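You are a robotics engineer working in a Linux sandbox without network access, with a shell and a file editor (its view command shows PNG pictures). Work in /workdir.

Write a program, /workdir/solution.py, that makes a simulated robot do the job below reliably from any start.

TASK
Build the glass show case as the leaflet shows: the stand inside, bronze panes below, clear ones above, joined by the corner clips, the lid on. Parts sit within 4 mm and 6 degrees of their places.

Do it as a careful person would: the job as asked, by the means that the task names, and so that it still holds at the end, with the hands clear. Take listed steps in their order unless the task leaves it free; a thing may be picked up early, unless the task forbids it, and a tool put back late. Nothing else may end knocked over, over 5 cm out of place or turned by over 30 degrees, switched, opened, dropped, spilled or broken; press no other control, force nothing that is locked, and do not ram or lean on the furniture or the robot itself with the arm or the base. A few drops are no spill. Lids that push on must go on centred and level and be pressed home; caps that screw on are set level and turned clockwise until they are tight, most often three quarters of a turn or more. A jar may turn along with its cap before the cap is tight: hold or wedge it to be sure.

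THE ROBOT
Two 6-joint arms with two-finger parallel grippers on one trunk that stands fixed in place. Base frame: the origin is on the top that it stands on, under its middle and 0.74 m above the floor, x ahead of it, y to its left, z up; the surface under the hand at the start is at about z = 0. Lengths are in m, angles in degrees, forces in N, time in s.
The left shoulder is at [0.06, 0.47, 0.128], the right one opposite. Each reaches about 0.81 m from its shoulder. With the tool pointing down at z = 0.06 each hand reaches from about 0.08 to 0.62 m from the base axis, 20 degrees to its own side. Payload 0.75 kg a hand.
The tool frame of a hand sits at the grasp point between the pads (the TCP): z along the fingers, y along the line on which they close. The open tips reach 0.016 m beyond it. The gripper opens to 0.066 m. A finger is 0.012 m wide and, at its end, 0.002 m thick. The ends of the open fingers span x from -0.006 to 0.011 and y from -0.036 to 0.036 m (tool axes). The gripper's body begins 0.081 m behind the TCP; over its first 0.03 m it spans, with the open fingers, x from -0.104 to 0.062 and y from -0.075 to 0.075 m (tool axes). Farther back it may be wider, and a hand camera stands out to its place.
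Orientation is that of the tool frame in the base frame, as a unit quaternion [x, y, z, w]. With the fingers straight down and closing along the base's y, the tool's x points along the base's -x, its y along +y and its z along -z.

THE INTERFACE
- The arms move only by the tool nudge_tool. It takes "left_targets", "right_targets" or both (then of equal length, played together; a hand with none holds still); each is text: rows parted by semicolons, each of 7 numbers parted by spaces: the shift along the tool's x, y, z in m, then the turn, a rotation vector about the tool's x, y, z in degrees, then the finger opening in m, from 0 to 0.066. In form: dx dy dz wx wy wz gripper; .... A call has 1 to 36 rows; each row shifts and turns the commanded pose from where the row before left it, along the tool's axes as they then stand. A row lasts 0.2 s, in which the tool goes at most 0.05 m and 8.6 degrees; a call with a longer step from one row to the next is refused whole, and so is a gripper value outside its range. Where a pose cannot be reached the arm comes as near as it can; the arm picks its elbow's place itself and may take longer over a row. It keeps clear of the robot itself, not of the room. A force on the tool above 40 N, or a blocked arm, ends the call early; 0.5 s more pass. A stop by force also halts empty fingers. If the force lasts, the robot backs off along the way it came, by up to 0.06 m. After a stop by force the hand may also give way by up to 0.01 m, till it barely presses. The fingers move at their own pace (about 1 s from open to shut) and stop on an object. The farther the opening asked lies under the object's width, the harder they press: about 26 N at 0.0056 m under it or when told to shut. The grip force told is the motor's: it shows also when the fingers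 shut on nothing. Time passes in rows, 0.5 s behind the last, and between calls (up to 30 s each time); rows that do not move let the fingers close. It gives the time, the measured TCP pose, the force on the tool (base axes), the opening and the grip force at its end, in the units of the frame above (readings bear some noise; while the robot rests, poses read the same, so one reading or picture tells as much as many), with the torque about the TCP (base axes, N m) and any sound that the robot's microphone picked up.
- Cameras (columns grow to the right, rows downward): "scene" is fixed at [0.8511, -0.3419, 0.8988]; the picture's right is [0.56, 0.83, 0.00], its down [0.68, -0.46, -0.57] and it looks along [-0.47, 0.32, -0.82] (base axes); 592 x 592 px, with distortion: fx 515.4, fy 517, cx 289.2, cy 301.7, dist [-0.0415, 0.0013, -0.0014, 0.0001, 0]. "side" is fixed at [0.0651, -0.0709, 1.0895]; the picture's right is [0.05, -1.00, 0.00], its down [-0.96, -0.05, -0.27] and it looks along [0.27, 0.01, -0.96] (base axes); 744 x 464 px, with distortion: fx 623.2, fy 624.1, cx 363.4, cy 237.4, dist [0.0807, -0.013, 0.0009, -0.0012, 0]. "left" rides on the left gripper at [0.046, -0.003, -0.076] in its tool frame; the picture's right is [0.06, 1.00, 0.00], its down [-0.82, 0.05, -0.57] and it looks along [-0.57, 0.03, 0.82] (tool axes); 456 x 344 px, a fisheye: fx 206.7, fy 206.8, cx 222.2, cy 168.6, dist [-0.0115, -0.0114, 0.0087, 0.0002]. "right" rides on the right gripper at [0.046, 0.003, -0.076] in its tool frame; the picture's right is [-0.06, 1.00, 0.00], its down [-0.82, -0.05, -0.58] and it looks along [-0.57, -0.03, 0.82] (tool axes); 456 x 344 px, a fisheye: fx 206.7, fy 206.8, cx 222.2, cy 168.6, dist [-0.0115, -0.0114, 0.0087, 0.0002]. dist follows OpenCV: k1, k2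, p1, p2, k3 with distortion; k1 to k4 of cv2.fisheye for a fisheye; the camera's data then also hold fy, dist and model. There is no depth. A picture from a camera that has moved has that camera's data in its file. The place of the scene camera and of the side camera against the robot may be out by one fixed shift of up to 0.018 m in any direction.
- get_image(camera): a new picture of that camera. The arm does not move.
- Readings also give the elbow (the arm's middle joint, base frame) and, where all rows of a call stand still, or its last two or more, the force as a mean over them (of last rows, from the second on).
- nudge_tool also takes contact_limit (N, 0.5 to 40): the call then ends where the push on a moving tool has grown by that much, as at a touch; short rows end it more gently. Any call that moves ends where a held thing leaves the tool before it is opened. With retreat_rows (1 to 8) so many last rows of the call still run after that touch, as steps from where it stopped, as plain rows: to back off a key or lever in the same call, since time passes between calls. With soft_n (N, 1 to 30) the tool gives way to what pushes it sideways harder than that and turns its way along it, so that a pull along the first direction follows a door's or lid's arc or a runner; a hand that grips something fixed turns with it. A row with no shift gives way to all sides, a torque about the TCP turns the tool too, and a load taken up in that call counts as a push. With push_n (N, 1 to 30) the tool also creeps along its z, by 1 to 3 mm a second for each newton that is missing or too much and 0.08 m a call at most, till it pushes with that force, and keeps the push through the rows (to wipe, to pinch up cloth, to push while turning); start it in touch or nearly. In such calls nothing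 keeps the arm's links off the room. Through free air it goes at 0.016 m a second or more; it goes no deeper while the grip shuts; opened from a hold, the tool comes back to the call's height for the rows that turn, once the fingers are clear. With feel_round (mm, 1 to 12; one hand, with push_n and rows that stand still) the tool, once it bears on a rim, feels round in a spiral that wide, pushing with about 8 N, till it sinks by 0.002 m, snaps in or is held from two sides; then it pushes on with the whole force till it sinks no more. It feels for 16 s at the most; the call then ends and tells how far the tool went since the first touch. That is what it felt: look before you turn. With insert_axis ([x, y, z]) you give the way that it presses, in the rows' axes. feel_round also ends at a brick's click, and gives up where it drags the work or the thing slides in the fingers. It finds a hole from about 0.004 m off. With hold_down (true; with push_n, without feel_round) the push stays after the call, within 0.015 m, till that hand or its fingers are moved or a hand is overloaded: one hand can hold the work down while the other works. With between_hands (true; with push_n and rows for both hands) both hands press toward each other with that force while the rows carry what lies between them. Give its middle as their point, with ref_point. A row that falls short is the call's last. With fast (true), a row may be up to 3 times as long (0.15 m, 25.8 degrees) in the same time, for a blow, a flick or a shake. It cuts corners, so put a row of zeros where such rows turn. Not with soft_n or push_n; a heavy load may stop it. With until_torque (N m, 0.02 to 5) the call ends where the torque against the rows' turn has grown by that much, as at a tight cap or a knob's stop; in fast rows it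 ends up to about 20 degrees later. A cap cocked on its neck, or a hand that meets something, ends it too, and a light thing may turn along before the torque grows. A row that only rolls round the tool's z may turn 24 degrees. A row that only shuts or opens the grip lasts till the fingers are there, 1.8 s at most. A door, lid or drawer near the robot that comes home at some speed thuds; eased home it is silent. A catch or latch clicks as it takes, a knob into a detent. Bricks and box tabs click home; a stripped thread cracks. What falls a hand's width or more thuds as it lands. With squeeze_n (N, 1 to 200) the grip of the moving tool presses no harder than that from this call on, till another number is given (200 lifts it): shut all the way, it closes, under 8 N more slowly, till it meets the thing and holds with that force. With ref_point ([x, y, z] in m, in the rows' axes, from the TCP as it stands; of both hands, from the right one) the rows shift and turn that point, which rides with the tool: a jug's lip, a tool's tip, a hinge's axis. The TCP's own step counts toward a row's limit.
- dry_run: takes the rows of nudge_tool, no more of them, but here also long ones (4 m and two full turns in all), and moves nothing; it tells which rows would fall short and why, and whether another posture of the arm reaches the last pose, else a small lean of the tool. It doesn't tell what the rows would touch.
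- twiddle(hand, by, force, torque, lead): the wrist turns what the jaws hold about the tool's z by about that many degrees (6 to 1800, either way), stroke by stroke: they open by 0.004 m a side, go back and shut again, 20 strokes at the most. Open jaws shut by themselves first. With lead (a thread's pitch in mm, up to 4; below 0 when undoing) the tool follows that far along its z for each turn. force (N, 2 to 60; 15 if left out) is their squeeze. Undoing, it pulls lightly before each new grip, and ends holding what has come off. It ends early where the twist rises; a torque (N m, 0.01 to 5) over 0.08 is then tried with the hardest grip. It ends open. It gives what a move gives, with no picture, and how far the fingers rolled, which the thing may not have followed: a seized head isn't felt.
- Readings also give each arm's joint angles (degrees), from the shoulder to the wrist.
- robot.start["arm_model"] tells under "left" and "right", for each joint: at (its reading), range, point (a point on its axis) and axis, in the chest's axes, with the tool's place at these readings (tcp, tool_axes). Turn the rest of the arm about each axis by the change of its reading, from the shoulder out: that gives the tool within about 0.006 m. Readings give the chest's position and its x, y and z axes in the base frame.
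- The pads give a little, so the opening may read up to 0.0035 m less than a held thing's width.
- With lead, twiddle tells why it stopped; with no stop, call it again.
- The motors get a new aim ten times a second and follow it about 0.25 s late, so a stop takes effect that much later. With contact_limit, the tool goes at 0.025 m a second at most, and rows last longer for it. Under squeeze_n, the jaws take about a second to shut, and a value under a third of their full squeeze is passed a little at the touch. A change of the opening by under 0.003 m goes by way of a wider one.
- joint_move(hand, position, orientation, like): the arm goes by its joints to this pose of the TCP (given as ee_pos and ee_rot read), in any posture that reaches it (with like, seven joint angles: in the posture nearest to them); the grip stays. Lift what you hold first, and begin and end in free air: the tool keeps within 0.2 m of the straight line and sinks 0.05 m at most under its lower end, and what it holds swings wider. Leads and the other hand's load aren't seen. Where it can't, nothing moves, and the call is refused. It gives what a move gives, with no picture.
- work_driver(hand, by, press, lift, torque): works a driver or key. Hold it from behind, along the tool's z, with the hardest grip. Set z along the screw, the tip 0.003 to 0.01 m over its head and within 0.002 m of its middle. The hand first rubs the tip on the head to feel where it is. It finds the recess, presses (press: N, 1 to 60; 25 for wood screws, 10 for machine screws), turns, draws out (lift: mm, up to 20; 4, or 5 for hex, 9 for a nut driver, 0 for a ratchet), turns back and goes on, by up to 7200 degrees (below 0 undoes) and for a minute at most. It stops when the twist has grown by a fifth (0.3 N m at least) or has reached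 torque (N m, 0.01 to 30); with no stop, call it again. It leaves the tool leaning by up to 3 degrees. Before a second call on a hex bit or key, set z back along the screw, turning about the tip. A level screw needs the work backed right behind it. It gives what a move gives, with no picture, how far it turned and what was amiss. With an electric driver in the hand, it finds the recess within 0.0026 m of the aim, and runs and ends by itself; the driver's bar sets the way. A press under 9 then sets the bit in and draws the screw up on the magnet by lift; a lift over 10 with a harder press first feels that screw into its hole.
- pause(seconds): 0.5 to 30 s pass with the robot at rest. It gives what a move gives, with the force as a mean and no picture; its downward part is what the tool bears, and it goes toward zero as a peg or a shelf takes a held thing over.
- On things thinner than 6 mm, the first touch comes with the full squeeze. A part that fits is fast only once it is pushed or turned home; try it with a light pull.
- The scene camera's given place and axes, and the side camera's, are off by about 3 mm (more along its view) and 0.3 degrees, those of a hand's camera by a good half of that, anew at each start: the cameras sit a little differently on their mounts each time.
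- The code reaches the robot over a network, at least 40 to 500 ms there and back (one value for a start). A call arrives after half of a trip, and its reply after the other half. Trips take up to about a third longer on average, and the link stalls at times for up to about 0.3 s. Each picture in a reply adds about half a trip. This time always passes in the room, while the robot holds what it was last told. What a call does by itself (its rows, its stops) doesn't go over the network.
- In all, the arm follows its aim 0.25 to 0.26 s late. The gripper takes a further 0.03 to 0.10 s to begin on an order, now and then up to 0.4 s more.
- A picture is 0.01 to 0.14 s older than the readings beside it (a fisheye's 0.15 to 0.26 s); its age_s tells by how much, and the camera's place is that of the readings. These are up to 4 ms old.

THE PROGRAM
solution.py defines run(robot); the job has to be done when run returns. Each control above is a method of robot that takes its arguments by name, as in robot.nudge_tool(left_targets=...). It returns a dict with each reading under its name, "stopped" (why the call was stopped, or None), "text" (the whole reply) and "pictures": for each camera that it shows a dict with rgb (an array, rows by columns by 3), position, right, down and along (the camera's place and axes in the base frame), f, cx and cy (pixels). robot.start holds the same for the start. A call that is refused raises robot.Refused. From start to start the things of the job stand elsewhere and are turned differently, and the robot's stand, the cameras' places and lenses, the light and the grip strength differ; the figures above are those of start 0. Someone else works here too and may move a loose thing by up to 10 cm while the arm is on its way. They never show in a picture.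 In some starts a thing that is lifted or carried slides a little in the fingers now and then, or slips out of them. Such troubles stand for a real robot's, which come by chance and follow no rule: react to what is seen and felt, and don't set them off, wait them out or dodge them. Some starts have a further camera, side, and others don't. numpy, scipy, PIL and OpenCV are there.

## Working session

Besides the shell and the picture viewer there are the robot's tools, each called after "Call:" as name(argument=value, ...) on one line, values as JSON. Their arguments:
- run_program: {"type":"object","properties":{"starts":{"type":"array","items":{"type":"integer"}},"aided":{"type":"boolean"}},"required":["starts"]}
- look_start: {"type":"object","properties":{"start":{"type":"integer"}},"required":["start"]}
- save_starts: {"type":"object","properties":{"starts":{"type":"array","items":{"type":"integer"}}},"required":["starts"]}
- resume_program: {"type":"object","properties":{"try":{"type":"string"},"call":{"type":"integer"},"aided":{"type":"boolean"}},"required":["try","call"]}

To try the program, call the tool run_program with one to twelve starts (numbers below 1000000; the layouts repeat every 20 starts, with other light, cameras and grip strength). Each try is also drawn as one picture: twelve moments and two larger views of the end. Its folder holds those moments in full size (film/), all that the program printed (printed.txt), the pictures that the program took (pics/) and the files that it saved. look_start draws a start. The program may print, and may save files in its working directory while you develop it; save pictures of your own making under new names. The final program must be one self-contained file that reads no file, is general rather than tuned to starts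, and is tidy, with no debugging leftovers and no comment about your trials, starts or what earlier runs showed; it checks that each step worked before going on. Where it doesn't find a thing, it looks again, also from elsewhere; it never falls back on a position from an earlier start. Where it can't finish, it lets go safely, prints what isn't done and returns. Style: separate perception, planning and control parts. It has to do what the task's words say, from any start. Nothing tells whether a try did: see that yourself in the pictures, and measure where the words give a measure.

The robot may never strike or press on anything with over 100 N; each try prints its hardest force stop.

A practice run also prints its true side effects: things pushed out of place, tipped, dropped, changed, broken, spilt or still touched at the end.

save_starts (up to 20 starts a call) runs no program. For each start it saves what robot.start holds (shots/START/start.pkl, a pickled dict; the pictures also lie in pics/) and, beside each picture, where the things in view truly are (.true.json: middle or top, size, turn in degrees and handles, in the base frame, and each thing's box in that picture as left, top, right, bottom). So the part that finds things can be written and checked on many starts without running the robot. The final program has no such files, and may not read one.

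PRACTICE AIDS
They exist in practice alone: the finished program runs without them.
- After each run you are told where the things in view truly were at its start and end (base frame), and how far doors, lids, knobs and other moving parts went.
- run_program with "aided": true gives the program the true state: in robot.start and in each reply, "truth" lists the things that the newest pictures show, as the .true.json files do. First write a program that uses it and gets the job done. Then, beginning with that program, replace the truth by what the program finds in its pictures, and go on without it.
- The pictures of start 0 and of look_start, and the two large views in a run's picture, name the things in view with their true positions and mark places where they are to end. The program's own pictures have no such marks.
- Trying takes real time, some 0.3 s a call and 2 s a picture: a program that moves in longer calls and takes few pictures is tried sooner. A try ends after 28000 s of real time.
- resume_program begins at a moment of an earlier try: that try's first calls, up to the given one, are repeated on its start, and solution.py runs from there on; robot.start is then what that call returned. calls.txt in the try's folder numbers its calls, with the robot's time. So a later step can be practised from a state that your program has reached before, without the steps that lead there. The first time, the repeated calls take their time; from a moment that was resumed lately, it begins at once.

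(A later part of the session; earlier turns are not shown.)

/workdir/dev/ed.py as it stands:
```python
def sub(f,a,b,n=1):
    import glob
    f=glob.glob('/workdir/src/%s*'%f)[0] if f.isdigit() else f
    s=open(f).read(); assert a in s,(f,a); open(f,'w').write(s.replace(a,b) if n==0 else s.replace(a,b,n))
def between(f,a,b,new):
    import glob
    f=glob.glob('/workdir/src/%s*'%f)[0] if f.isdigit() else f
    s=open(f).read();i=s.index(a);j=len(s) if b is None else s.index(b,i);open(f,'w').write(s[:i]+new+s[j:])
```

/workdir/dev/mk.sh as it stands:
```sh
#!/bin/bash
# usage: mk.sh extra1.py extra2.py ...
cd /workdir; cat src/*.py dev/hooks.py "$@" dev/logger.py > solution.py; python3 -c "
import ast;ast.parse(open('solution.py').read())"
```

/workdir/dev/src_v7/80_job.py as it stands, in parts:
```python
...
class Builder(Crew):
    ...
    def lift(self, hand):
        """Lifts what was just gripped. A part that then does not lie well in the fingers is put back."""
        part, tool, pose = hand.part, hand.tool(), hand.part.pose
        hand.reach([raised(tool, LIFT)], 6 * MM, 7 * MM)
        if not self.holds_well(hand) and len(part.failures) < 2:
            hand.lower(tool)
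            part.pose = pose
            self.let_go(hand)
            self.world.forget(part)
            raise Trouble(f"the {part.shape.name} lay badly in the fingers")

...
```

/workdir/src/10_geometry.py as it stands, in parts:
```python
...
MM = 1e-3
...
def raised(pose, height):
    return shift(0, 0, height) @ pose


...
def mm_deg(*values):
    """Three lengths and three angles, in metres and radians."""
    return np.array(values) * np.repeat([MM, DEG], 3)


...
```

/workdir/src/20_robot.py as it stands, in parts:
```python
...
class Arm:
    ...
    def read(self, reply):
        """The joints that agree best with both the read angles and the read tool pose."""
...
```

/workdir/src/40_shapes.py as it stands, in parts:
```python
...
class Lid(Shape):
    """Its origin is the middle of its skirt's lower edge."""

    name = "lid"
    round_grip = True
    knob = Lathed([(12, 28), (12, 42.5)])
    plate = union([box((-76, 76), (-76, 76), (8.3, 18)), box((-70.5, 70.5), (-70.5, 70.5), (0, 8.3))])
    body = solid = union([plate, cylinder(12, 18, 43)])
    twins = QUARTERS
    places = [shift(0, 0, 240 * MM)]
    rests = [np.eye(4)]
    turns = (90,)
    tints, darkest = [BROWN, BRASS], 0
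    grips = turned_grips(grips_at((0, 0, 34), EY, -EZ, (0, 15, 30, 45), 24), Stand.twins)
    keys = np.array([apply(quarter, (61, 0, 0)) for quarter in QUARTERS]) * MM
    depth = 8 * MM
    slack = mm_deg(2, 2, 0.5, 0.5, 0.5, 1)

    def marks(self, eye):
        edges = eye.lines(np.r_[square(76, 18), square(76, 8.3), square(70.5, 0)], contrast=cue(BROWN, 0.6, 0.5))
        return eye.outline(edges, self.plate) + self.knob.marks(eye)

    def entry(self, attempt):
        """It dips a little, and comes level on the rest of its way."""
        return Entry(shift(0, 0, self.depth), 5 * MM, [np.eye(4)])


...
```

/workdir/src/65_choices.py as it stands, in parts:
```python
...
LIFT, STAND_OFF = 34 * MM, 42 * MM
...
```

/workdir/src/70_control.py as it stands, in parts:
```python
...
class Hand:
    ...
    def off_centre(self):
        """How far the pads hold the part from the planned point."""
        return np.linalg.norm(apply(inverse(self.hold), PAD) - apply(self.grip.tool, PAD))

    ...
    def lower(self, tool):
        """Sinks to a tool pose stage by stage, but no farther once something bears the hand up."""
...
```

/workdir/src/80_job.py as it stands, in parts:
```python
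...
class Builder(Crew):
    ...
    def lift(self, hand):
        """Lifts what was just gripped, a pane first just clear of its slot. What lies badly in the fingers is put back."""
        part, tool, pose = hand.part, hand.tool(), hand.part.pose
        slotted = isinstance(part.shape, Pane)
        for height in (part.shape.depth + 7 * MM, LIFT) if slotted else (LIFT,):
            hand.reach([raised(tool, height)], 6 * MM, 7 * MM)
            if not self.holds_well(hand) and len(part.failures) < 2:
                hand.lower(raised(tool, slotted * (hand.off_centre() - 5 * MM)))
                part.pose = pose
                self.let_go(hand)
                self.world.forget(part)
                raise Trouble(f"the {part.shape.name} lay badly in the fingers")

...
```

```bash
cd /workdir; python3 - <<'E'
exec(open('dev/ed.py').read())
sub('80',"hand.lower(raised(tool, slotted * (hand.off_centre() - 5 * MM)))","hand.lower(tool)")
sub('80',"""        slotted = isinstance(part.shape, Pane)
        for height in (part.shape.depth + 7 * MM, LIFT) if slotted else (LIFT,):""","""        for height in (part.shape.depth + 7 * MM, LIFT) if isinstance(part.shape, Pane) else (LIFT,):""")
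sub('40',"""    slack = mm_deg(2, 2, 0.5, 0.5, 0.5, 1)
""","""    slack = mm_deg(2, 2, 0.5, 0.5, 0.5, 1)
    swell = 0.5
""")
E
cat dev/slides.py; cat dev/hooks.py | head -80; cat dev/logger.py | head -120
```

```text
# true slides of held things between calls, along gravity
exec(open('dev/lib.py').read())
for d in sorted(glob.glob('runs/'+sys.argv[1])):
    L=load(d);pl=np.array([t for l in L for t in (l[2].get('truth') or []) if t['name']=='case plinth'][0]['centre'])*(1,1,0)
    ROBOT=Replay(L,0);b=[b for tag,i,b in snaps(d) if tag=='advance'];B=thaw(b[len(b)//2])[0]
    tr={};
    for l in open(d+'/trace.txt'):
        w=l.split()
        if w[1] in('moved','stroked,','lined'): tr[int(w[0])]=' '.join(w[1:4]+w[-1:])
    for h in B.hands:
        prev=None;age=0
        for i,l in enumerate(L):
            r=l[2]
            if l[0]!='nudge_tool' or not r.get('truth'): continue
            w=r[h.side+'_width'];ff=r[h.side+'_finger_force']
            tool=h.model.tool(h.arm.read(r));pad=apply(tool,PAD)
            T=[(np.linalg.norm(np.array(t['centre'])-pl-pad),t) for t in r['truth'] if t['name'] in('bronze pane','clear pane','corner clip','display stand','case lid')]
            if ff<8 or not T: prev=None;continue
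            if prev is None:
                _,t=min(T,key=lambda x:x[0]);prev=(t['name'],apply(inverse(tool),np.array(t['centre'])-pl),pad,r['clock']);t0=r['clock'];z0=pad[2];continue
            C=[np.array(t['centre'])-pl for _,t in T if t['name']==prev[0]]
            exp=apply(tool,prev[1])
            if not C: continue
            c=min(C,key=lambda c:np.linalg.norm(c-exp));e=(c-exp)/MM
            if e[2]<-4.5 and e[2]>-45 and np.hypot(*e[:2])<25 or w<.001:
                print(d[-3:],i,h.side[0],prev[0],'moved',e.round(),'w %.1f'%(w/MM),'after %.0fs'%(r['clock']-t0),tr.get(i,''))
            prev=None if w<.001 else (prev[0],apply(inverse(tool),c),pad,r['clock'])
import pickle, io, time, traceback, sys, base64, zlib
np.set_printoptions(precision=2, suppress=True, linewidth=200)
U6 = mm_deg(1, 1, 1, 1, 1, 1)
class _P(pickle.Pickler):
    def persistent_id(s, o):
        if isinstance(o, type) and globals().get(o.__name__) is o: return ('g', o.__name__)
        if isinstance(o, Shape): return ('g', [k for k in ('STAND', 'BRONZE', 'CLIP', 'CLEAR', 'LID') if globals()[k] is o][0])
        if o is globals().get('ROBOT', 0): return ('g', 'ROBOT')
        if isinstance(o, np.ndarray) and o.ndim == 3 and o.size > 100000: return ('none',)
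class _U(pickle.Unpickler):
    def persistent_load(s, p): return globals()[p[1]] if p[0] == 'g' else None
def freeze(o):
    f = io.BytesIO(); _P(f, 4).dump(o); return zlib.compress(f.getvalue(), 1)
def thaw(b): return _U(io.BytesIO(zlib.decompress(b))).load()
def wrap(cls, name, before=None, after=None):
    old = getattr(cls, name)
    def new(s, *a, **k):
        if before: before(s, *a)
        r = old(s, *a, **k)
        if after: after(s, r, *a)
        return r
    setattr(cls, name, new)
def _pack(r):
    r = dict(r)
    if r.get('pictures'):
        r['pictures'] = {c: dict(p, rgb=cv2.imencode('.png', np.asarray(p['rgb']))[1]) for c, p in r['pictures'].items()}
    return r
class Logged:
    def __init__(s, robot):
        s._r = robot; s.start = robot.start; s.Refused = robot.Refused; s.log = [('start', {}, _pack(robot.start), 0)]; s.truth = robot.start.get('truth') or []
        s.snaps = []; s.lines = []; s.t0 = time.time()
    def __getattr__(s, name):
        def call(**kw):
            t = time.time(); r = getattr(s._r, name)(**kw); s.log.append((name, kw, _pack(r), time.time() - t))
            if r.get('truth'): s.truth = r['truth']
            return r
        return call
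    def save(s):
        pickle.dump(s.log, open('log.pkl', 'wb')); pickle.dump(s.snaps, open('snaps.pkl', 'wb')); open('trace.txt', 'w').write('\n'.join(s.lines) + '\n')
def say(*a, loud=False):
    line = '%d ' % (len(ROBOT.log) - 1) + ' '.join(str(x) for x in a); ROBOT.lines.append(line)
    if loud: print(line)
def snap(tag, *o): ROBOT.snaps.append((tag, len(ROBOT.log) - 1, freeze(o)))
def r1(v): return ' '.join('%.1f' % x for x in np.ravel(v))
def _looked(s, v, hand):
    v.index = len(ROBOT.log) - 1
    if not v.located: say('  unlocated', hand.side)
def _found(s, r, hand, v, noise):
    v.located = r
    if r and noise[0] > 2 * MM: say('  RELOCATED', hand.side, loud=True)
wrap(Sight, 'find_camera', None, _found)
def _measured(s, r, views, guesses, *a):
    for p, f in r.items():
        ref = guesses[p][0]
        say('   meas', p.shape.name, 'sup %.2f n %d' % (f.support, f.count), 'd', r1(motion_of(inverse(ref) @ f.pose) / U6))
def _surveyed(s, seat, hand, place):
    p = hand.part
    say('  survey keys', ' | '.join(r1(k) for k in (apply(inverse(seat) @ p.pose, p.shape.keys) - p.shape.keys) / MM), 'rot', r1(motion_of(inverse(seat) @ p.pose)[3:] / DEG), 'seat', r1(offset(place, seat) / U6), 'w %.1f' % (hand.width / MM))
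def _fetch(s, part, hand, grip):
    tool = part.pose @ grip.tool
    say('FETCH', part.shape.name, hand.side, 'from', r1(part.pose[:3, 3] / MM), 'rest', part.rest() if part.shape.rests else '-', 'lean %.0f' % np.degrees(np.arccos(-tool[2, 2].clip(-1, 1))), 't %.0f' % (time.time() - ROBOT.t0))
def _deliver(s, part, t):
    say('DELIVER', t.hand.side, 'to', r1(t.goal[:3, 3] / MM), 'final' if t.final else 'regrip', 'cost %.1f' % t.cost, 'lean %.0f' % np.degrees(np.arccos(-(t.goal @ t.grip.tool)[2, 2].clip(-1, 1))))
def _held(s, r, hand, *a):
    say('   hold', r1(motion_of(shift(*-PAD) @ hand.hold @ hand.grip.tool @ shift(*PAD)) / U6))
wrap(Builder, 'deliver', _deliver)
wrap(Builder, 'measure_held', None, _held)
wrap(Search, 'judge', None, lambda s, r, *a: say('   judged', s.shape.name, '%.2f' % r[0], r1(r[1][:3, 3] / MM)))
wrap(Builder, 'check', None, lambda s, r, p: say('CHECKED', p.shape.name, r1(offset(p.place, p.pose) / U6)))
wrap(Builder, 'explore', None, lambda s, r: say('EXPLORED', ' | '.join(p.shape.name + ' ' + r1(p.pose[:3, 3] / MM) for p in s.world.parts[8:])))
wrap(Sight, 'look', lambda s, *a: snap('look', s, *a), _looked)
wrap(Sight, 'measure', lambda s, *a: snap('measure', s, *a), _measured)
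wrap(Builder, 'survey', None, _surveyed)
wrap(Builder, 'fetch', _fetch)
for _n in ('advance', 'insert', 'let_go', 'pass_over', 'true_up', 'recover', 'search', 'finish'): wrap(Builder, _n, (lambda n: lambda s, *a: (snap(n, s, *a), say(n) if n != 'advance' else 0))(_n))
def _lined(s, r, tool, pts, tol):
    g = s.nearest(tool, pts); st = np.where(np.arange(6) == 1, g, s.joints)
    say('   lined', ' | '.join(r1(m) for m in s.misses(tool, pts, st)[:2] / MM), 'rot', r1(offset(s.model.tool(st), tool)[3:] / DEG))
wrap(Hand, 'line_up', None, _lined)
wrap(Hand, 'play', None, lambda s, r, path, free: say('   moved', s.side[0], len(path), 'off', r1(offset(s.model.tool(path[-1]), s.tool()) / U6), '' if free else 'contact'))
wrap(Hand, 'stroke', None, lambda s, r, h, p: say('   stroked, above aim by %.1f' % ((apply(s.tool(), p)[2] - h) / MM), 'at', r1(apply(s.tool(), p) / MM)))
wrap(Builder, 'enter', lambda s, *a: snap('enter', s, *a), lambda s, r, *a: say('  ENTERED' if r else '  FAILED'))
wrap(Builder, 'watch', None, lambda s, r, h, pose, *a: say('  watcher at', r1((s.other(h).model.camera(s.other(h).joints)[:3, 3] - pose[:3, 3]) / MM)))
_ti = Trouble.__init__
def _tinit(s, *a):
    _ti(s, *a)
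    if 'ROBOT' in globals(): say('TROUBLE', *a)
Trouble.__init__ = _tinit
_run = run
def run(robot):
    global ROBOT
    ROBOT = r = Logged(robot); t = time.time()
    try: _run(r)
    except Exception: traceback.print_exc(file=sys.stdout, limit=-4)
    finally:
        r.save(); print('calls', len(r.log) - 1, 'real %.0f in calls %.0f' % (time.time() - t, sum(l[3] for l in r.log)))
_sop = slide_of_pane
def slide_of_pane(view, hand):
    r = _sop(view, hand); say("  slide", r / MM, loud=r > 0); return r
```

```bash
cd /workdir; cat src/55_search.py; cat src/30_tracker.py
```

```text
def ground_under(points):
    """The height of the board or the table under each point."""
    low, high = BENCH.RIM.min(0)[:2], BENCH.RIM.max(0)[:2]
    return BOARD_TOP * ((points[..., :2] > low) & (points[..., :2] < high)).all(-1)


def settled(shape, pose):
    """A pose that stands on z = 0, raised and tilted until it rests on the board, the table or both."""
    points = shape.body.at(pose).points
    feet = points[points[:, 2] < MM]
    feet = (feet + np.linspace(0, 1, 25)[:, None, None, None] * (feet[:, None] - feet)).reshape(-1, 3)
    heights, middle = ground_under(feet), feet.mean(0) * (1, 1, 0)
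    if np.ptp(heights) == 0:
        return raised(pose, heights[0])
    rows = np.c_[(feet - middle)[:, :2], np.ones(len(feet))]
    along_x, along_y, height = linprog((0, 0, 1), -rows, -heights, bounds=[(-0.4, 0.4)] * 2 + [(0, None)]).x
    return raised(about(middle, motion(np.array([0, 0, 0, along_y, -along_x, 0]))), height) @ pose


class Clues:
    """What the colours in one picture tell about loose parts, where nothing known is in the way."""

    PALETTE = np.array([GREY, TAN, GREEN, BROWN, BRASS], np.float32)
    IN_SHADE = np.array([(0.2, 0.05), (0.08, 0.01), (0, 0), (0, 0), (0, 0)], np.float32)
    STRIDE = 2

    def __init__(self, view, known):
        self.view, self.eye = view, view.pose[:3, 3]
        found, light = tints(view.smooth), view.smooth.mean(-1) + 10
        self.lightness = light / np.percentile(np.r_[light[np.linalg.norm(found - TAN, axis=-1) < 0.15], 160], 70)
        shade = np.clip(-np.log(self.lightness), -0.2, 1.1)[..., None, None]
        self.distances = np.linalg.norm(found[..., None, :] - self.PALETTE - shade * self.IN_SHADE, axis=-1)
        pixels = np.stack(np.meshgrid(*(np.arange(0.5, size, self.STRIDE) for size in view.size)), -1)
        rays = view.rays(pixels)
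        self.floor = self.eye - rays * self.eye[2] / np.minimum(rays[..., 2:], -1e-3)
        self.open = (np.abs(self.floor[..., :2]) < BENCH.TABLE).all(-1) & view.inside(pixels)
        glaring = (view.smooth[::self.STRIDE, ::self.STRIDE, 1] + 10) / view.gains[1] > 255
        self.open &= ~(glaring & (ground_under(self.floor + rays * BOARD_TOP / np.minimum(rays[..., 2:], -1e-3)) > 0))
        if view.blockers is not None:
            self.cover(view.blockers.at(view.pose))
        self.cover(known)

    def cover(self, body):
        self.open[self.open] = ~body.hides(self.eye, self.floor[self.open], 2 * MM)

    def evidence(self, shape):
        """For each pixel, from -1 to 1, whether it has the shape's colours; and whether it counts at all."""
        own = np.isin(self.PALETTE[:, 0], np.float32(shape.tints)[:, 0])
        margin = self.distances[..., ~own].min(-1) - self.distances[..., own].min(-1)
        counts = cv2.resize(self.open.astype(np.float32), tuple(self.view.size))
        return np.dstack([np.clip(np.minimum(margin, self.lightness - shape.darkest) / 0.1, -1, 1) * counts, counts])

    def on_level(self, evidence, points):
        pixels = self.view.project(points)
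        return self.view.colours(pixels, evidence) * self.view.inside(pixels)[..., None]

    def shadow(self, body, centre, cell, half):
        """The body's outline as the camera sees it, on a square grid that lies level about a centre."""
        rays = body.points - self.eye
        points = self.eye + rays * (centre[2] - self.eye[2]) / np.minimum(rays[:, 2:], -1e-3)
        cells = np.rint(16 * np.clip((points - centre)[:, :2] / cell + half, -999, 999)).astype(np.int32)
        image = np.zeros((2 * half + 1,) * 2, np.float32)
        for piece in np.split(cells, body.first_points[1:]):
            cv2.fillConvexPoly(image, cv2.convexHull(piece), 1, shift=4)
        return 0.5 * (image + cv2.erode(image, np.ones((3, 3))))


def level_grid(centre, cell, half_x, half_y):
    x, y = np.meshgrid(np.arange(-half_x, half_x + 1), np.arange(-half_y, half_y + 1))
    return centre + cell * np.stack([x, y, 0 * x], -1)


class Search:
    """Looks for loose parts of one shape in some pictures: first by colour, then by outline, then by edges."""

    HALF, RANGE = 45, 16
    CONVINCING = 0.42

    def __init__(self, sight, clues, shape):
        self.sight, self.shape, self.clues = sight, shape, clues
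        self.evidence = [each.evidence(shape) for each in clues]
        self.cell = np.ptp(shape.body.points, axis=0).max() / 30

    def spots(self, count):
        """The places where most of the shape's colour is seen."""
        cell, foot = 4 * MM, self.shape.body.points[self.shape.body.at(self.shape.rests[0]).points[:, 2] < MM]
        points = level_grid(np.zeros(3), cell, *(BENCH.TABLE / cell).astype(int))
        points[..., 2] = ground_under(points) + 16 * MM
        votes = sum(each.on_level(evidence, points) for each, evidence in zip(self.clues, self.evidence))
        votes = cv2.GaussianBlur(votes, (0, 0), 0.22 * np.ptp(foot[:, 0]) / cell)
        share = votes[..., 0] / (votes[..., 1] + 0.6)
        peaks = (share == cv2.dilate(share, np.ones((7, 7)))) & (share > -0.2) & (votes[..., 0] + votes[..., 1] > 0.5)
        return points[peaks][np.argsort(-share[peaks])[:count]]

    def patches(self, centre, half):
        grid = level_grid(centre, self.cell, half, half)
        return [each.on_level(evidence, grid) for each, evidence in zip(self.clues, self.evidence)]

    def outlines(self, pose, centre):
        solid = self.shape.solid.at(pose)
        return [each.shadow(solid, centre, self.cell, self.HALF) for each in self.clues]

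    def overlap(self, pose):
        """The sum of the evidence within the shape's outlines, and the area of these outlines that counts."""
        centre = self.shape.body.at(pose).points.mean(0)
        pairs = zip(self.patches(centre, self.HALF), self.outlines(pose, centre))
        return sum((patch * outline[..., None]).sum((0, 1)) for patch, outline in pairs) / 30 ** 2

    def poses(self, spot):
        """Poses near a spot whose outlines cover most of the colour, the best first."""
        patches = [np.ascontiguousarray(patch[..., 0]) for patch in self.patches(spot, self.HALF + self.RANGE)]
        levels = np.unique(ground_under(spot + 20 * self.cell * NORMALS))
        found = []
        for level, (rest, turns) in itertools.product(levels, zip(self.shape.rests, self.shape.turns)):
            scores, poses = [], []
            for yaw in np.arange(0, turns, 10) * DEG:
                flat = shift(*spot[:2], 0) @ turn(EZ, yaw) @ rest
                outlines = self.outlines(raised(flat, level), spot)
                total = sum(cv2.matchTemplate(patch, outline, cv2.TM_CCORR) for patch, outline in zip(patches, outlines))
                _, score, _, cells = cv2.minMaxLoc(total)
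                scores.append(score)
                poses.append(shift(*(np.array(cells) - self.RANGE) * self.cell, 0) @ flat)
            for index in np.flatnonzero(scores == maximum_filter1d(scores, 5, mode="wrap")):
                steps = 3 * MM * np.r_[[np.zeros(3)], NORMALS][:1 if len(levels) == 1 else 5]
                found += [settled(self.shape, shift(*step) @ poses[index]) for step in steps]
        ranked = sorted(found, key=lambda pose: -self.overlap(pose)[0])[:30]
        return [pose for index, pose in enumerate(ranked)
                if all(self.shape.apart(pose, other) > 6.5 * MM for other in ranked[:index])][:6]

    def judge(self, pose, area=None):
        """The merit of a pose, mostly from the share of its edges that are seen, and the pose fitted to these edges."""
        part, points = Part(self.shape, pose), self.shape.body.at(pose).points
        views = [each.view for each in self.clues if each.view.sees(points).any()] or [self.clues[0].view]
        found = self.sight.measure(views, {part: (pose, part.lying_spread(2.5))}, 14)[part]
        evidence, own_area = self.overlap(found.pose)
        points = self.shape.body.at(found.pose).points
        floating = points[:, 2].min() > ground_under(points).max() + 6 * MM
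        colour = max(-0.5, evidence / (area or own_area + 0.05))
        return found.support * found.count / (found.count + 15) + 0.13 * colour - 0.2 * floating, found.pose

    def best(self):
        """The likeliest part that is not yet known, or None. A pose that led nowhere more than once counts less."""
        for spot in self.spots(5):
            poses = self.poses(spot)
            evidence, area = self.overlap(poses[0])
            if evidence > 0.15 * area + 0.1:
                merits, poses = zip(*(self.judge(pose, area) for pose in poses))
                merits = np.array(merits) - [0.07 * len(self.sight.world.forgotten_at(self.shape, pose)[1:]) for pose in poses]
                if merits.max() > self.CONVINCING:
                    return Part(self.shape, poses[merits.argmax()])
        return None


def standing_part(sight, views, shape):
    """A missing part that the pictures show in a place where it can be by now, or in a rack; or None."""
    world = sight.world
    places = world.open_places(shape) if BUILD_ORDER.index(shape) <= BUILD_ORDER.index(world.next_shape()) else []
    parts = [Part(shape, pose) for pose in places] + [Part(shape, pose, True) for pose in world.free_slots() if not shape.rests]
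    spreads = [np.diag(2 * (shape.in_rack if part.racked else shape.slack)) for part in parts]
    findings = [(sight.measure(views, {part: (part.pose, spread)}, 14)[part], part) for part, spread in zip(parts, spreads)]
    for found, part in sorted(findings, key=lambda pair: -pair[0].support)[:1]:
        if found.support > 0.42 and found.count > 30:
            part.place, part.pose = None if part.racked else part.pose, found.pose
            return part
    return None


def find_missing(sight, views):
    """Adds to the world those of the missing parts that the pictures show."""
    world = sight.world
    clues = [Clues(view, world.known()) for view in views]
    for shape in (LID, STAND, CLIP, BRONZE, CLEAR):
        while views and world.lacks(shape):
            part = (Search(sight, clues, shape).best() if shape.rests else None) or standing_part(sight, views, shape)
            if part is None:
                break
            world.add(part)
            for each in clues:
                each.cover(part.solid())
    if not world.lacking():
        world.unexplored = []


def confirm(sight, view, part):
    """The pose of a part that is about to be picked up, from a picture taken just above it; None if it is not there."""
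    if part.shape.rests and part.level() < BOARD_TOP + 5 * MM:
        merit, pose = Search(sight, [Clues(view, sight.world.known([part]))], part.shape).judge(part.pose)
        return pose if merit > Search.CONVINCING or part.found_again else None
    found = sight.measure([view], {part: (part.pose, np.diag(part.shape.in_rack if part.racked else part.shape.slack))}, 14)[part]
    return found.pose if found.support > 0.35 else part.pose


def measure_in_hand(sight, views, hand, others):
    """Fits a held part, and others with it. The part may have slid or turned between the pads, even by a lot."""
    part, tool = hand.part, views[0].pose @ inverse(hand.model.seat())
    hand.grasp(part, hand.grip, part.pose)

    def fit(pose, reach):
        return sight.measure(views, {part: (pose, hand.spread_of_part()), **others}, reach)

    def scan(slid, turned):
        pose = tool @ shift(*tool[2, :3] * (-1, 0, -1) * slid * MM) @ about(PAD, turn(EY, turned * DEG)) @ hand.hold
        return sight.measure(views, {part: (pose, hand.spread_of_part(part.shape.sliding))}, 30)[part]

    def clarity(found):
        """The hand's own camera sees a pane edge on, and cannot tell whether it has slid."""
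        support, count = found.in_last_view if isinstance(part.shape, Pane) else (found.support, found.count)
        return support * count / (count + 4)

    def gain(slip):
        """A slip has to show the more plainly the larger it is, above all if it is not the way that things fall."""
        step = offset(tool @ shift(*PAD), slip.pose @ inverse(findings[part].pose) @ tool @ shift(*PAD))
        size = np.linalg.norm(step / mm_deg(3, 3, 6, 8, 8, 8))
        return clarity(slip) - clarity(findings[part]) - 0.04 + 0.15 * np.expm1(-size ** 2)

    holds = [hand.hold] + [inverse(hand.grip.tool)] * int(hand.off_centre() > 4 * MM)
    findings = max((fit(tool @ hold, 16) for hold in holds), key=lambda each: clarity(each[part]))
    slips = [scan(4, 0)]
    if max(clarity(findings[part]), clarity(slips[0])) < part.shape.usual_support:
        slips += [scan(slid, turned) for slid in (0, part.shape.longest_slide) for turned in (-36, -18, 0, 18, 36)]
    slip = max(slips, key=gain)
    return fit(slip.pose, 9) if gain(slip) > 0 else findings


def slide_of_pane(view, hand):
    """How far a held pane has slid down between the pads, from the picture of that hand's camera."""
    shape, camera = PaneEdgeOn(hand.part.shape), hand.model.camera(hand.joints)
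    spread = hand.spread_of_part() * (0.8, 0.8, 0.8, 1, 0.4, 1)

    def support(drop):
        pose = raised(hand.part.pose, -drop)
        return Fit(lambda x: [Sighting(view, shape, camera, pose @ motion(spread @ x[:6]), Pane.swell * x[6])], 7,
                   lambda x: None, (9, 3), 2000).support()[0]

    return max(np.arange(0, 30, 5) * MM, key=lambda drop: support(drop) - 0.03 * (drop > 0))


# ======================================================================================
# Perception: pictures, and fitting edge models to them
# ======================================================================================

WHITE, GREY, TAN, GREEN, BROWN, BRASS, AMBER, AQUA = np.array(
    [(0.08, 0.06), (0.17, 0.07), (0.44, 0.18), (0.01, 0.45), (0.45, -0.05), (1.1, 0.75), (0.9, 0.12), (-0.2, 0.8)])
TINT_AXES = np.array([(1, -1.25), (0, 2.5), (-1, -1.25)], np.float32)


def tints(colours):
    """How warm and how green colours are, whatever the light and shade."""
    return np.log(colours + 10) @ TINT_AXES


def white_balance(picture):
    """The gains on red, green and blue that give a camera's tan board and green table their usual tints."""
    colours = cv2.blur(np.asarray(picture["rgb"])[..., :3].astype(np.float32), (3, 3))[::2, ::2].reshape(-1, 3)
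    found, edges = tints(colours[colours.max(1) < 240]), np.arange(-0.255, 0.26, 0.01)
    tan, green = (cv2.GaussianBlur(np.histogram2d(*(found - tint).T, [edges, edges])[0], (0, 0), 2.5) for tint in (TAN, GREEN))
    casts = corners(edges[:-1] + 0.005, edges[:-1] + 0.005)
    scores = np.log(tan + 0.2).ravel() + np.log(green + 0.2).ravel() - ((casts / (0.2, 0.1)) ** 2).sum(1) / 2
    return np.exp(-casts[scores.argmax()] @ np.linalg.pinv(TINT_AXES)).astype(np.float32)


def cue(tint=WHITE, leaving=0.0, brighter=0.0, anyhow=0.0):
    """What marks an edge on the way outward: the colour leaves a tint, gets brighter, or changes anyhow."""
    return np.r_[tint, leaving, brighter, anyhow]


ANY, BRIGHTER = cue(anyhow=1), cue(brighter=1)


class View:
    """One picture, with its lens, the camera's pose in the case frame and what blocks its sight."""

    def __init__(self, picture, gains=None):
        self.gains = white_balance(picture) if gains is None else gains
        self.rgb = (np.asarray(picture["rgb"])[..., :3] + np.float32(10)) * self.gains - 10
        self.smooth = cv2.GaussianBlur(self.rgb, (0, 0), 0.6)
        self.size = np.array(self.rgb.shape[1::-1])
        self.focal = np.array([picture["f"], picture.get("fy", picture["f"])], float)
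        self.centre = np.array([picture["cx"], picture["cy"]], float)
        self.dist = np.r_[np.asarray(picture.get("dist", []), float), np.zeros(5)]
        self.fisheye = picture.get("model") == "fisheye"
        left, _, right = np.linalg.svd(np.array([picture["right"], picture["down"], picture["along"]], float).T)
        self.read_pose = frame(left @ right, picture["position"])
        self.pose = self.read_pose
        self.spread = self.hand = self.blockers = None

    def project(self, points, pose=None):
        pose = self.pose if pose is None else pose
        local = (points - pose[:3, 3]) @ pose[:3, :3]
        k = self.dist
        if self.fisheye:
            radius = np.hypot(local[..., 0], local[..., 1]) + 1e-12
            angle = np.arctan2(radius, local[..., 2])
            a2 = np.minimum(angle ** 2, 1.5)
            bent = angle * (1 + a2 * (k[0] + a2 * (k[1] + a2 * (k[2] + a2 * k[3]))))
            flat = local[..., :2] * (bent / radius)[..., None]
        else:
            x, y = np.moveaxis(local[..., :2] / np.maximum(local[..., 2:], 1e-3), -1, 0)
            r2 = np.minimum(x * x + y * y, 1.5)
            gain = 1 + r2 * (k[0] + r2 * (k[1] + r2 * k[4]))
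            flat = np.stack([x * gain + 2 * k[2] * x * y + k[3] * (r2 + 2 * x * x),
                             y * gain + 2 * k[3] * x * y + k[2] * (r2 + 2 * y * y)], -1)
        return flat * self.focal + self.centre

    def rays(self, pixels):
        """Unit lines of sight through pixels, in the case frame."""
        flat = (np.asarray(pixels, float) - self.centre) / self.focal
        bent = np.linalg.norm(flat, axis=-1) + 1e-12
        k, true = self.dist, bent
        for _ in range(5):
            a2 = np.minimum(true ** 2, 1.5)
            higher = k[2] + a2 * k[3] if self.fisheye else k[4]
            true = bent / (1 + a2 * (k[0] + a2 * (k[1] + a2 * higher)))
        angle = true if self.fisheye else np.arctan(true)
        local = np.concatenate([flat * (np.sin(angle) / bent)[..., None], np.cos(angle)[..., None]], -1)
        return local @ self.pose[:3, :3].T

    def inside(self, pixels, margin=4):
        good = ((pixels >= margin) & (pixels <= self.size - 1 - margin)).all(-1)
        if self.fisheye:
            good &= np.linalg.norm(pixels - self.centre, axis=-1) < 0.49 * self.size[0] - margin
        return good

    def sees(self, points, hiders=None, pose=None):
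        """Which points are in the picture and hidden neither by the robot nor by the hiders."""
        pose = self.pose if pose is None else pose
        good = self.inside(self.project(points, pose))
        if self.blockers is not None:
            good[good] = ~self.blockers.hides(np.zeros(3), apply(inverse(pose), points[good]), 1.2 * MM)
        if hiders is not None:
            good[good] = ~hiders.hides(pose[:3, 3], points[good], -0.35 * MM)
        return good

    def doubt(self, spread, distance):
        """By how many pixels things at that distance may be off, for a spread of the camera's pose."""
        return self.focal[0] * np.sqrt((spread[:3] ** 2).sum() / distance ** 2 + (spread[3:] ** 2).sum())

    def eye(self, camera, pose, spacing=3.5):
        return Eye(apply(inverse(pose), camera[:3, 3]), spacing / self.focal[0])

    def information(self, camera, shape, pose, hiders):
        """How well a picture from that camera pose would fix a shape's pose, along the shape's own axes."""
        eye = self.eye(camera, pose, 7)
        marks = shape.marks(eye)
        marks = marks[self.sees(apply(pose, marks.points), hiders, camera)]
        sight = marks.points - eye.point
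        across = unit(np.cross(marks.tangents, sight)) * self.focal[0] / np.linalg.norm(sight, axis=1, keepdims=True)
        rows = np.einsum("ni,nij->nj", across, swing(marks.points))
        return 0.4 * (rows.T * marks.weights) @ rows

    def colours(self, pixels, image=None):
        image = self.smooth if image is None else image
        flat = np.asarray(pixels, np.float32).reshape(-1, 2)
        count = len(flat)
        grid = np.zeros((count // 1000 + 1, 1000, 2), np.float32)
        grid.reshape(-1, 2)[:count] = flat
        values = cv2.remap(image, grid, None, cv2.INTER_LINEAR, borderMode=cv2.BORDER_REPLICATE)
        return values.reshape(-1, *image.shape[2:])[:count].reshape(*np.shape(pixels)[:-1], *image.shape[2:])


class Marks:
    """Points on a shape's edges, each with the change of colour expected on crossing it outward."""

    def __init__(self, points, tangents, outward, contrast, weights):
        count = len(points)
        self.points, self.tangents, self.outward = (np.broadcast_to(v, (count, 3)) for v in (points, tangents, outward))
        self.contrast, self.weights = np.broadcast_to(contrast, (count, len(ANY))), np.broadcast_to(weights, count)

    def fields(self):
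        return self.points, self.tangents, self.outward, self.contrast, self.weights

    def __getitem__(self, chosen):
        return Marks(*(field[chosen] for field in self.fields()))

    def __add__(self, other):
        return Marks(*map(np.concatenate, zip(self.fields(), other.fields())))


class Eye:
    """A camera's place in a shape's frame; it lays marks on edges, evenly spread as it sees them."""

    def __init__(self, point, spacing):
        self.point, self.spacing = point, spacing

    def lines(self, ends, outward=EZ, contrast=ANY, weights=1.0):
        ends = np.reshape(ends, (-1, 2, 3))
        sight = ends - self.point
        swept = np.arccos(np.clip(unit(sight).prod(1).sum(1), -1, 1))
        counts = np.rint(swept / self.spacing).astype(int)
        line = np.repeat(np.arange(len(ends)), counts)
        angle = (np.arange(len(line)) - (np.cumsum(counts) - counts)[line] + 0.5) / counts[line] * swept[line]
        shares = np.linalg.norm(sight, axis=2)[line, ::-1] * np.sin(np.c_[swept[line] - angle, angle])
        marks = Marks(ends[:, 0], unit(ends[:, 1] - ends[:, 0]), outward, contrast, weights)[line]
        marks.points = np.einsum("ne,nei->ni", shares, ends[line]) / shares.sum(1, keepdims=True)
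        return marks

    def circle(self, radius, height, contrast=ANY, weight=1.0):
        count = 2 * np.pi * radius / np.linalg.norm(self.point - height * EZ) / self.spacing
        points = ring(radius, height, int(np.clip(count, 8, 80)))
        outward = unit(points * (1, 1, 0))
        return Marks(points, np.cross(EZ, outward), outward, contrast, weight)

    def outline(self, marks, body, creases=0.0):
        """Those of the marks that have the body on one side only; with a weight for creases, also those seen on its surface."""
        sight = marks.points - self.point
        across = unit(np.cross(marks.tangents, sight))
        one, other = (body.hides(self.point, self.point + 3 * (sight + side * 0.45 * MM * across)) for side in (1, -1))
        marks.outward = across * np.where(one, -1, 1)[:, None]
        if not creases:
            return marks[one != other]
        inner = marks[one & other & ~body.hides(self.point, marks.points, -0.35 * MM)]
        return marks[one != other] + Marks(inner.points, inner.tangents, inner.outward, ANY, creases)


class Probe:
    """The edges found in a picture across one shape's marks."""

    PEAKS = 4

    def __init__(self, view, shape, camera, pose, swell, hiders, reach):
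        self.view = view
        marks = shape.marks(view.eye(camera, pose))
        marks = marks[view.sees(apply(pose, marks.points), hiders, camera)]
        self.points, self.weights = marks.points, marks.weights
        self.pixels, along, out = (view.project(apply(pose, marks.points + 0.1 * MM * step), camera)
                                   for step in (0, marks.tangents, marks.outward))
        along = unit(along - self.pixels)
        normals = along[:, ::-1] * (1, -1)
        self.normals = normals * np.where(((out - self.pixels) * normals).sum(1) < 0, -1, 1)[:, None]
        self.pixels = self.pixels + swell * self.normals
        self.offsets, self.strengths = self.find_edges(along, marks.contrast, reach)

    def find_edges(self, along, contrast, reach):
        steps = np.arange(-reach - 2, reach + 3)
        line = self.pixels[:, None] + steps[:, None] * self.normals[:, None]
        profile = sum(self.view.colours(line + side * along[:, None]) for side in (-1.3, 0, 1.3)) / 3
        strangeness = np.linalg.norm(tints(profile) - contrast[:, None, :2], axis=-1)
        slope = (profile[:, 2:] - profile[:, :-2]) / 2
        light = np.exp(np.log((profile[:, 2:] + profile[:, :-2]) / 2 + 10).mean(-1))
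        by_tint = (strangeness[:, 2:] - strangeness[:, :-2]) / 2 * light ** 2 / maximum_filter1d(light, 7)
        changes = np.stack([by_tint, slope.mean(-1), np.sqrt((slope ** 2).mean(-1))], -1)
        response = (changes * contrast[:, None, 2:]).sum(-1) * self.view.inside(line[:, 1:-1], 2)
        before, middle, after = response[:, :-2], response[:, 1:-1], response[:, 2:]
        level = np.where((middle > before) & (middle >= after) & (middle > 0), middle / (light[:, 1:-1] + 20), 0)
        places = steps[2:-2] + (before - after) / np.minimum(before - 2 * middle + after, -1e-6) / 2
        best = np.argsort(-level, axis=1)[:, :self.PEAKS + reach // 8]
        level = np.take_along_axis(level, best, 1)
        return np.clip(np.take_along_axis(places, best, 1), -99, 99), level ** 2 / (level ** 2 + 0.045 ** 2)

    def travel(self, camera, pose, swell):
        """How far the marks move across their edges when camera and shape take these poses."""
        return ((self.view.project(apply(pose, self.points), camera) - self.pixels) * self.normals).sum(1) + swell


Sighting = collections.namedtuple("Sighting", "view shape camera pose swell", defaults=(np.eye(4), 0))


class Fit:
    """Finds the parameters x (a priori standard normal) for which shapes lie on the edges in pictures.

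    layout(x) lists sightings: a shape in a view, the poses of camera and shape, and by how many pixels blur swells
    the shape. hiders(x) is the body that may hide marks.
    """

    CLUTTER = 0.15
    TRUST = 0.3

    def __init__(self, layout, size, hiders, reaches=(8, 3), tries=1500):
        self.x = np.zeros(size)
        for index, reach in enumerate(reaches):
            body = hiders(self.x)
            self.probes = [Probe(*sighting, body, reach) for sighting in layout(self.x)]
            self.offsets, self.strengths, self.weights = (
                np.concatenate([getattr(probe, name) for probe in self.probes])
                for name in ("offsets", "strengths", "weights"))
            self.slopes = np.stack([
                np.concatenate([probe.travel(*sighting[2:]) for probe, sighting in zip(self.probes, layout(self.x + step))]) / 0.01
                for step in 0.01 * np.eye(size)], 1)
            widths = [w for w in (8.0, 4.0, 2.5) if w < reach / 3] + [1.5, 1.1, 0.8, 0.7, 0.7]
            seeds = self.seeds(tries, reach, widths[0]) if index == 0 and tries else np.zeros((1, size))
            step = self.climb(seeds, widths)
            self.misses = self.offsets - (self.slopes @ step)[:, None]
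            self.x = self.x + step
        self.covariance = np.linalg.inv(self.information + np.eye(size))

    def seeds(self, tries, reach, width):
        """The most promising of many steps drawn from the prior."""
        grid = np.arange(-reach - 4, reach + 5)
        table = (self.strengths[..., None] * np.exp(-0.5 * ((self.offsets[..., None] - grid) / width) ** 2)).sum(1)
        table = (self.weights[:, None] * np.log(self.CLUTTER + np.minimum(table, 1))).astype(np.float32)
        random = np.random.default_rng(0)
        steps = random.normal(size=(tries, len(self.x))) * random.uniform(0.3, 1.4, (tries, 1))
        steps[0] = 0
        some = slice(None, None, len(table) // 400 + 1)
        cells = np.clip(np.rint(steps @ self.slopes[some].T).astype(int) - grid[0], 0, len(grid) - 1)
        scores = table[some][np.arange(cells.shape[1]), cells].sum(1)
        return steps[np.r_[0, np.argsort(-scores)[:11]]]

    def climb(self, steps, widths):
        """Improves each step while narrowing what counts as a hit; gives the best one."""
        for width in np.repeat(widths, 2):
            misses = self.offsets - (steps @ self.slopes.T)[..., None]
            hits = self.strengths * np.exp(-0.5 * (misses / width) ** 2)
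            total = hits.sum(-1)
            scores = self.TRUST * np.log(self.CLUTTER + np.minimum(total, 1)) @ self.weights
            scores -= 0.5 * ((self.x + steps) ** 2).sum(1)
            share = self.TRUST * self.weights / (self.CLUTTER + total) / width ** 2
            information = (self.slopes.T * (share * total)[:, None]) @ self.slopes
            pull = (share * (hits * misses).sum(-1)) @ self.slopes - self.x - steps
            steps = steps + np.linalg.solve(information + np.eye(len(self.x)), pull[..., None])[..., 0]
        best = scores.argmax()
        self.information, self.score = information[best], scores[best]
        return steps[best]

    def support(self, chosen=None):
        """The share of the chosen probes' marks that lie on an edge, and the number of these marks."""
        ends = np.cumsum([len(probe.points) for probe in self.probes])
        owner = np.searchsorted(ends, np.arange(ends[-1]), side="right")
        taken = self.weights * (1 if chosen is None else np.isin(owner, chosen))
        hit = (self.strengths * np.exp(-0.5 * (self.misses / 0.9) ** 2)).max(1, initial=0)
        return (taken @ hit) / (taken.sum() + 1e-9), taken.sum()
```

```bash
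cd /workdir; bash dev/mk.sh; rm -rf dev/src_v11; cp -r src dev/src_v11; df -h /workdir | tail -1
```

```text
/dev/vda        252G  3.4G   78G   5% /
```

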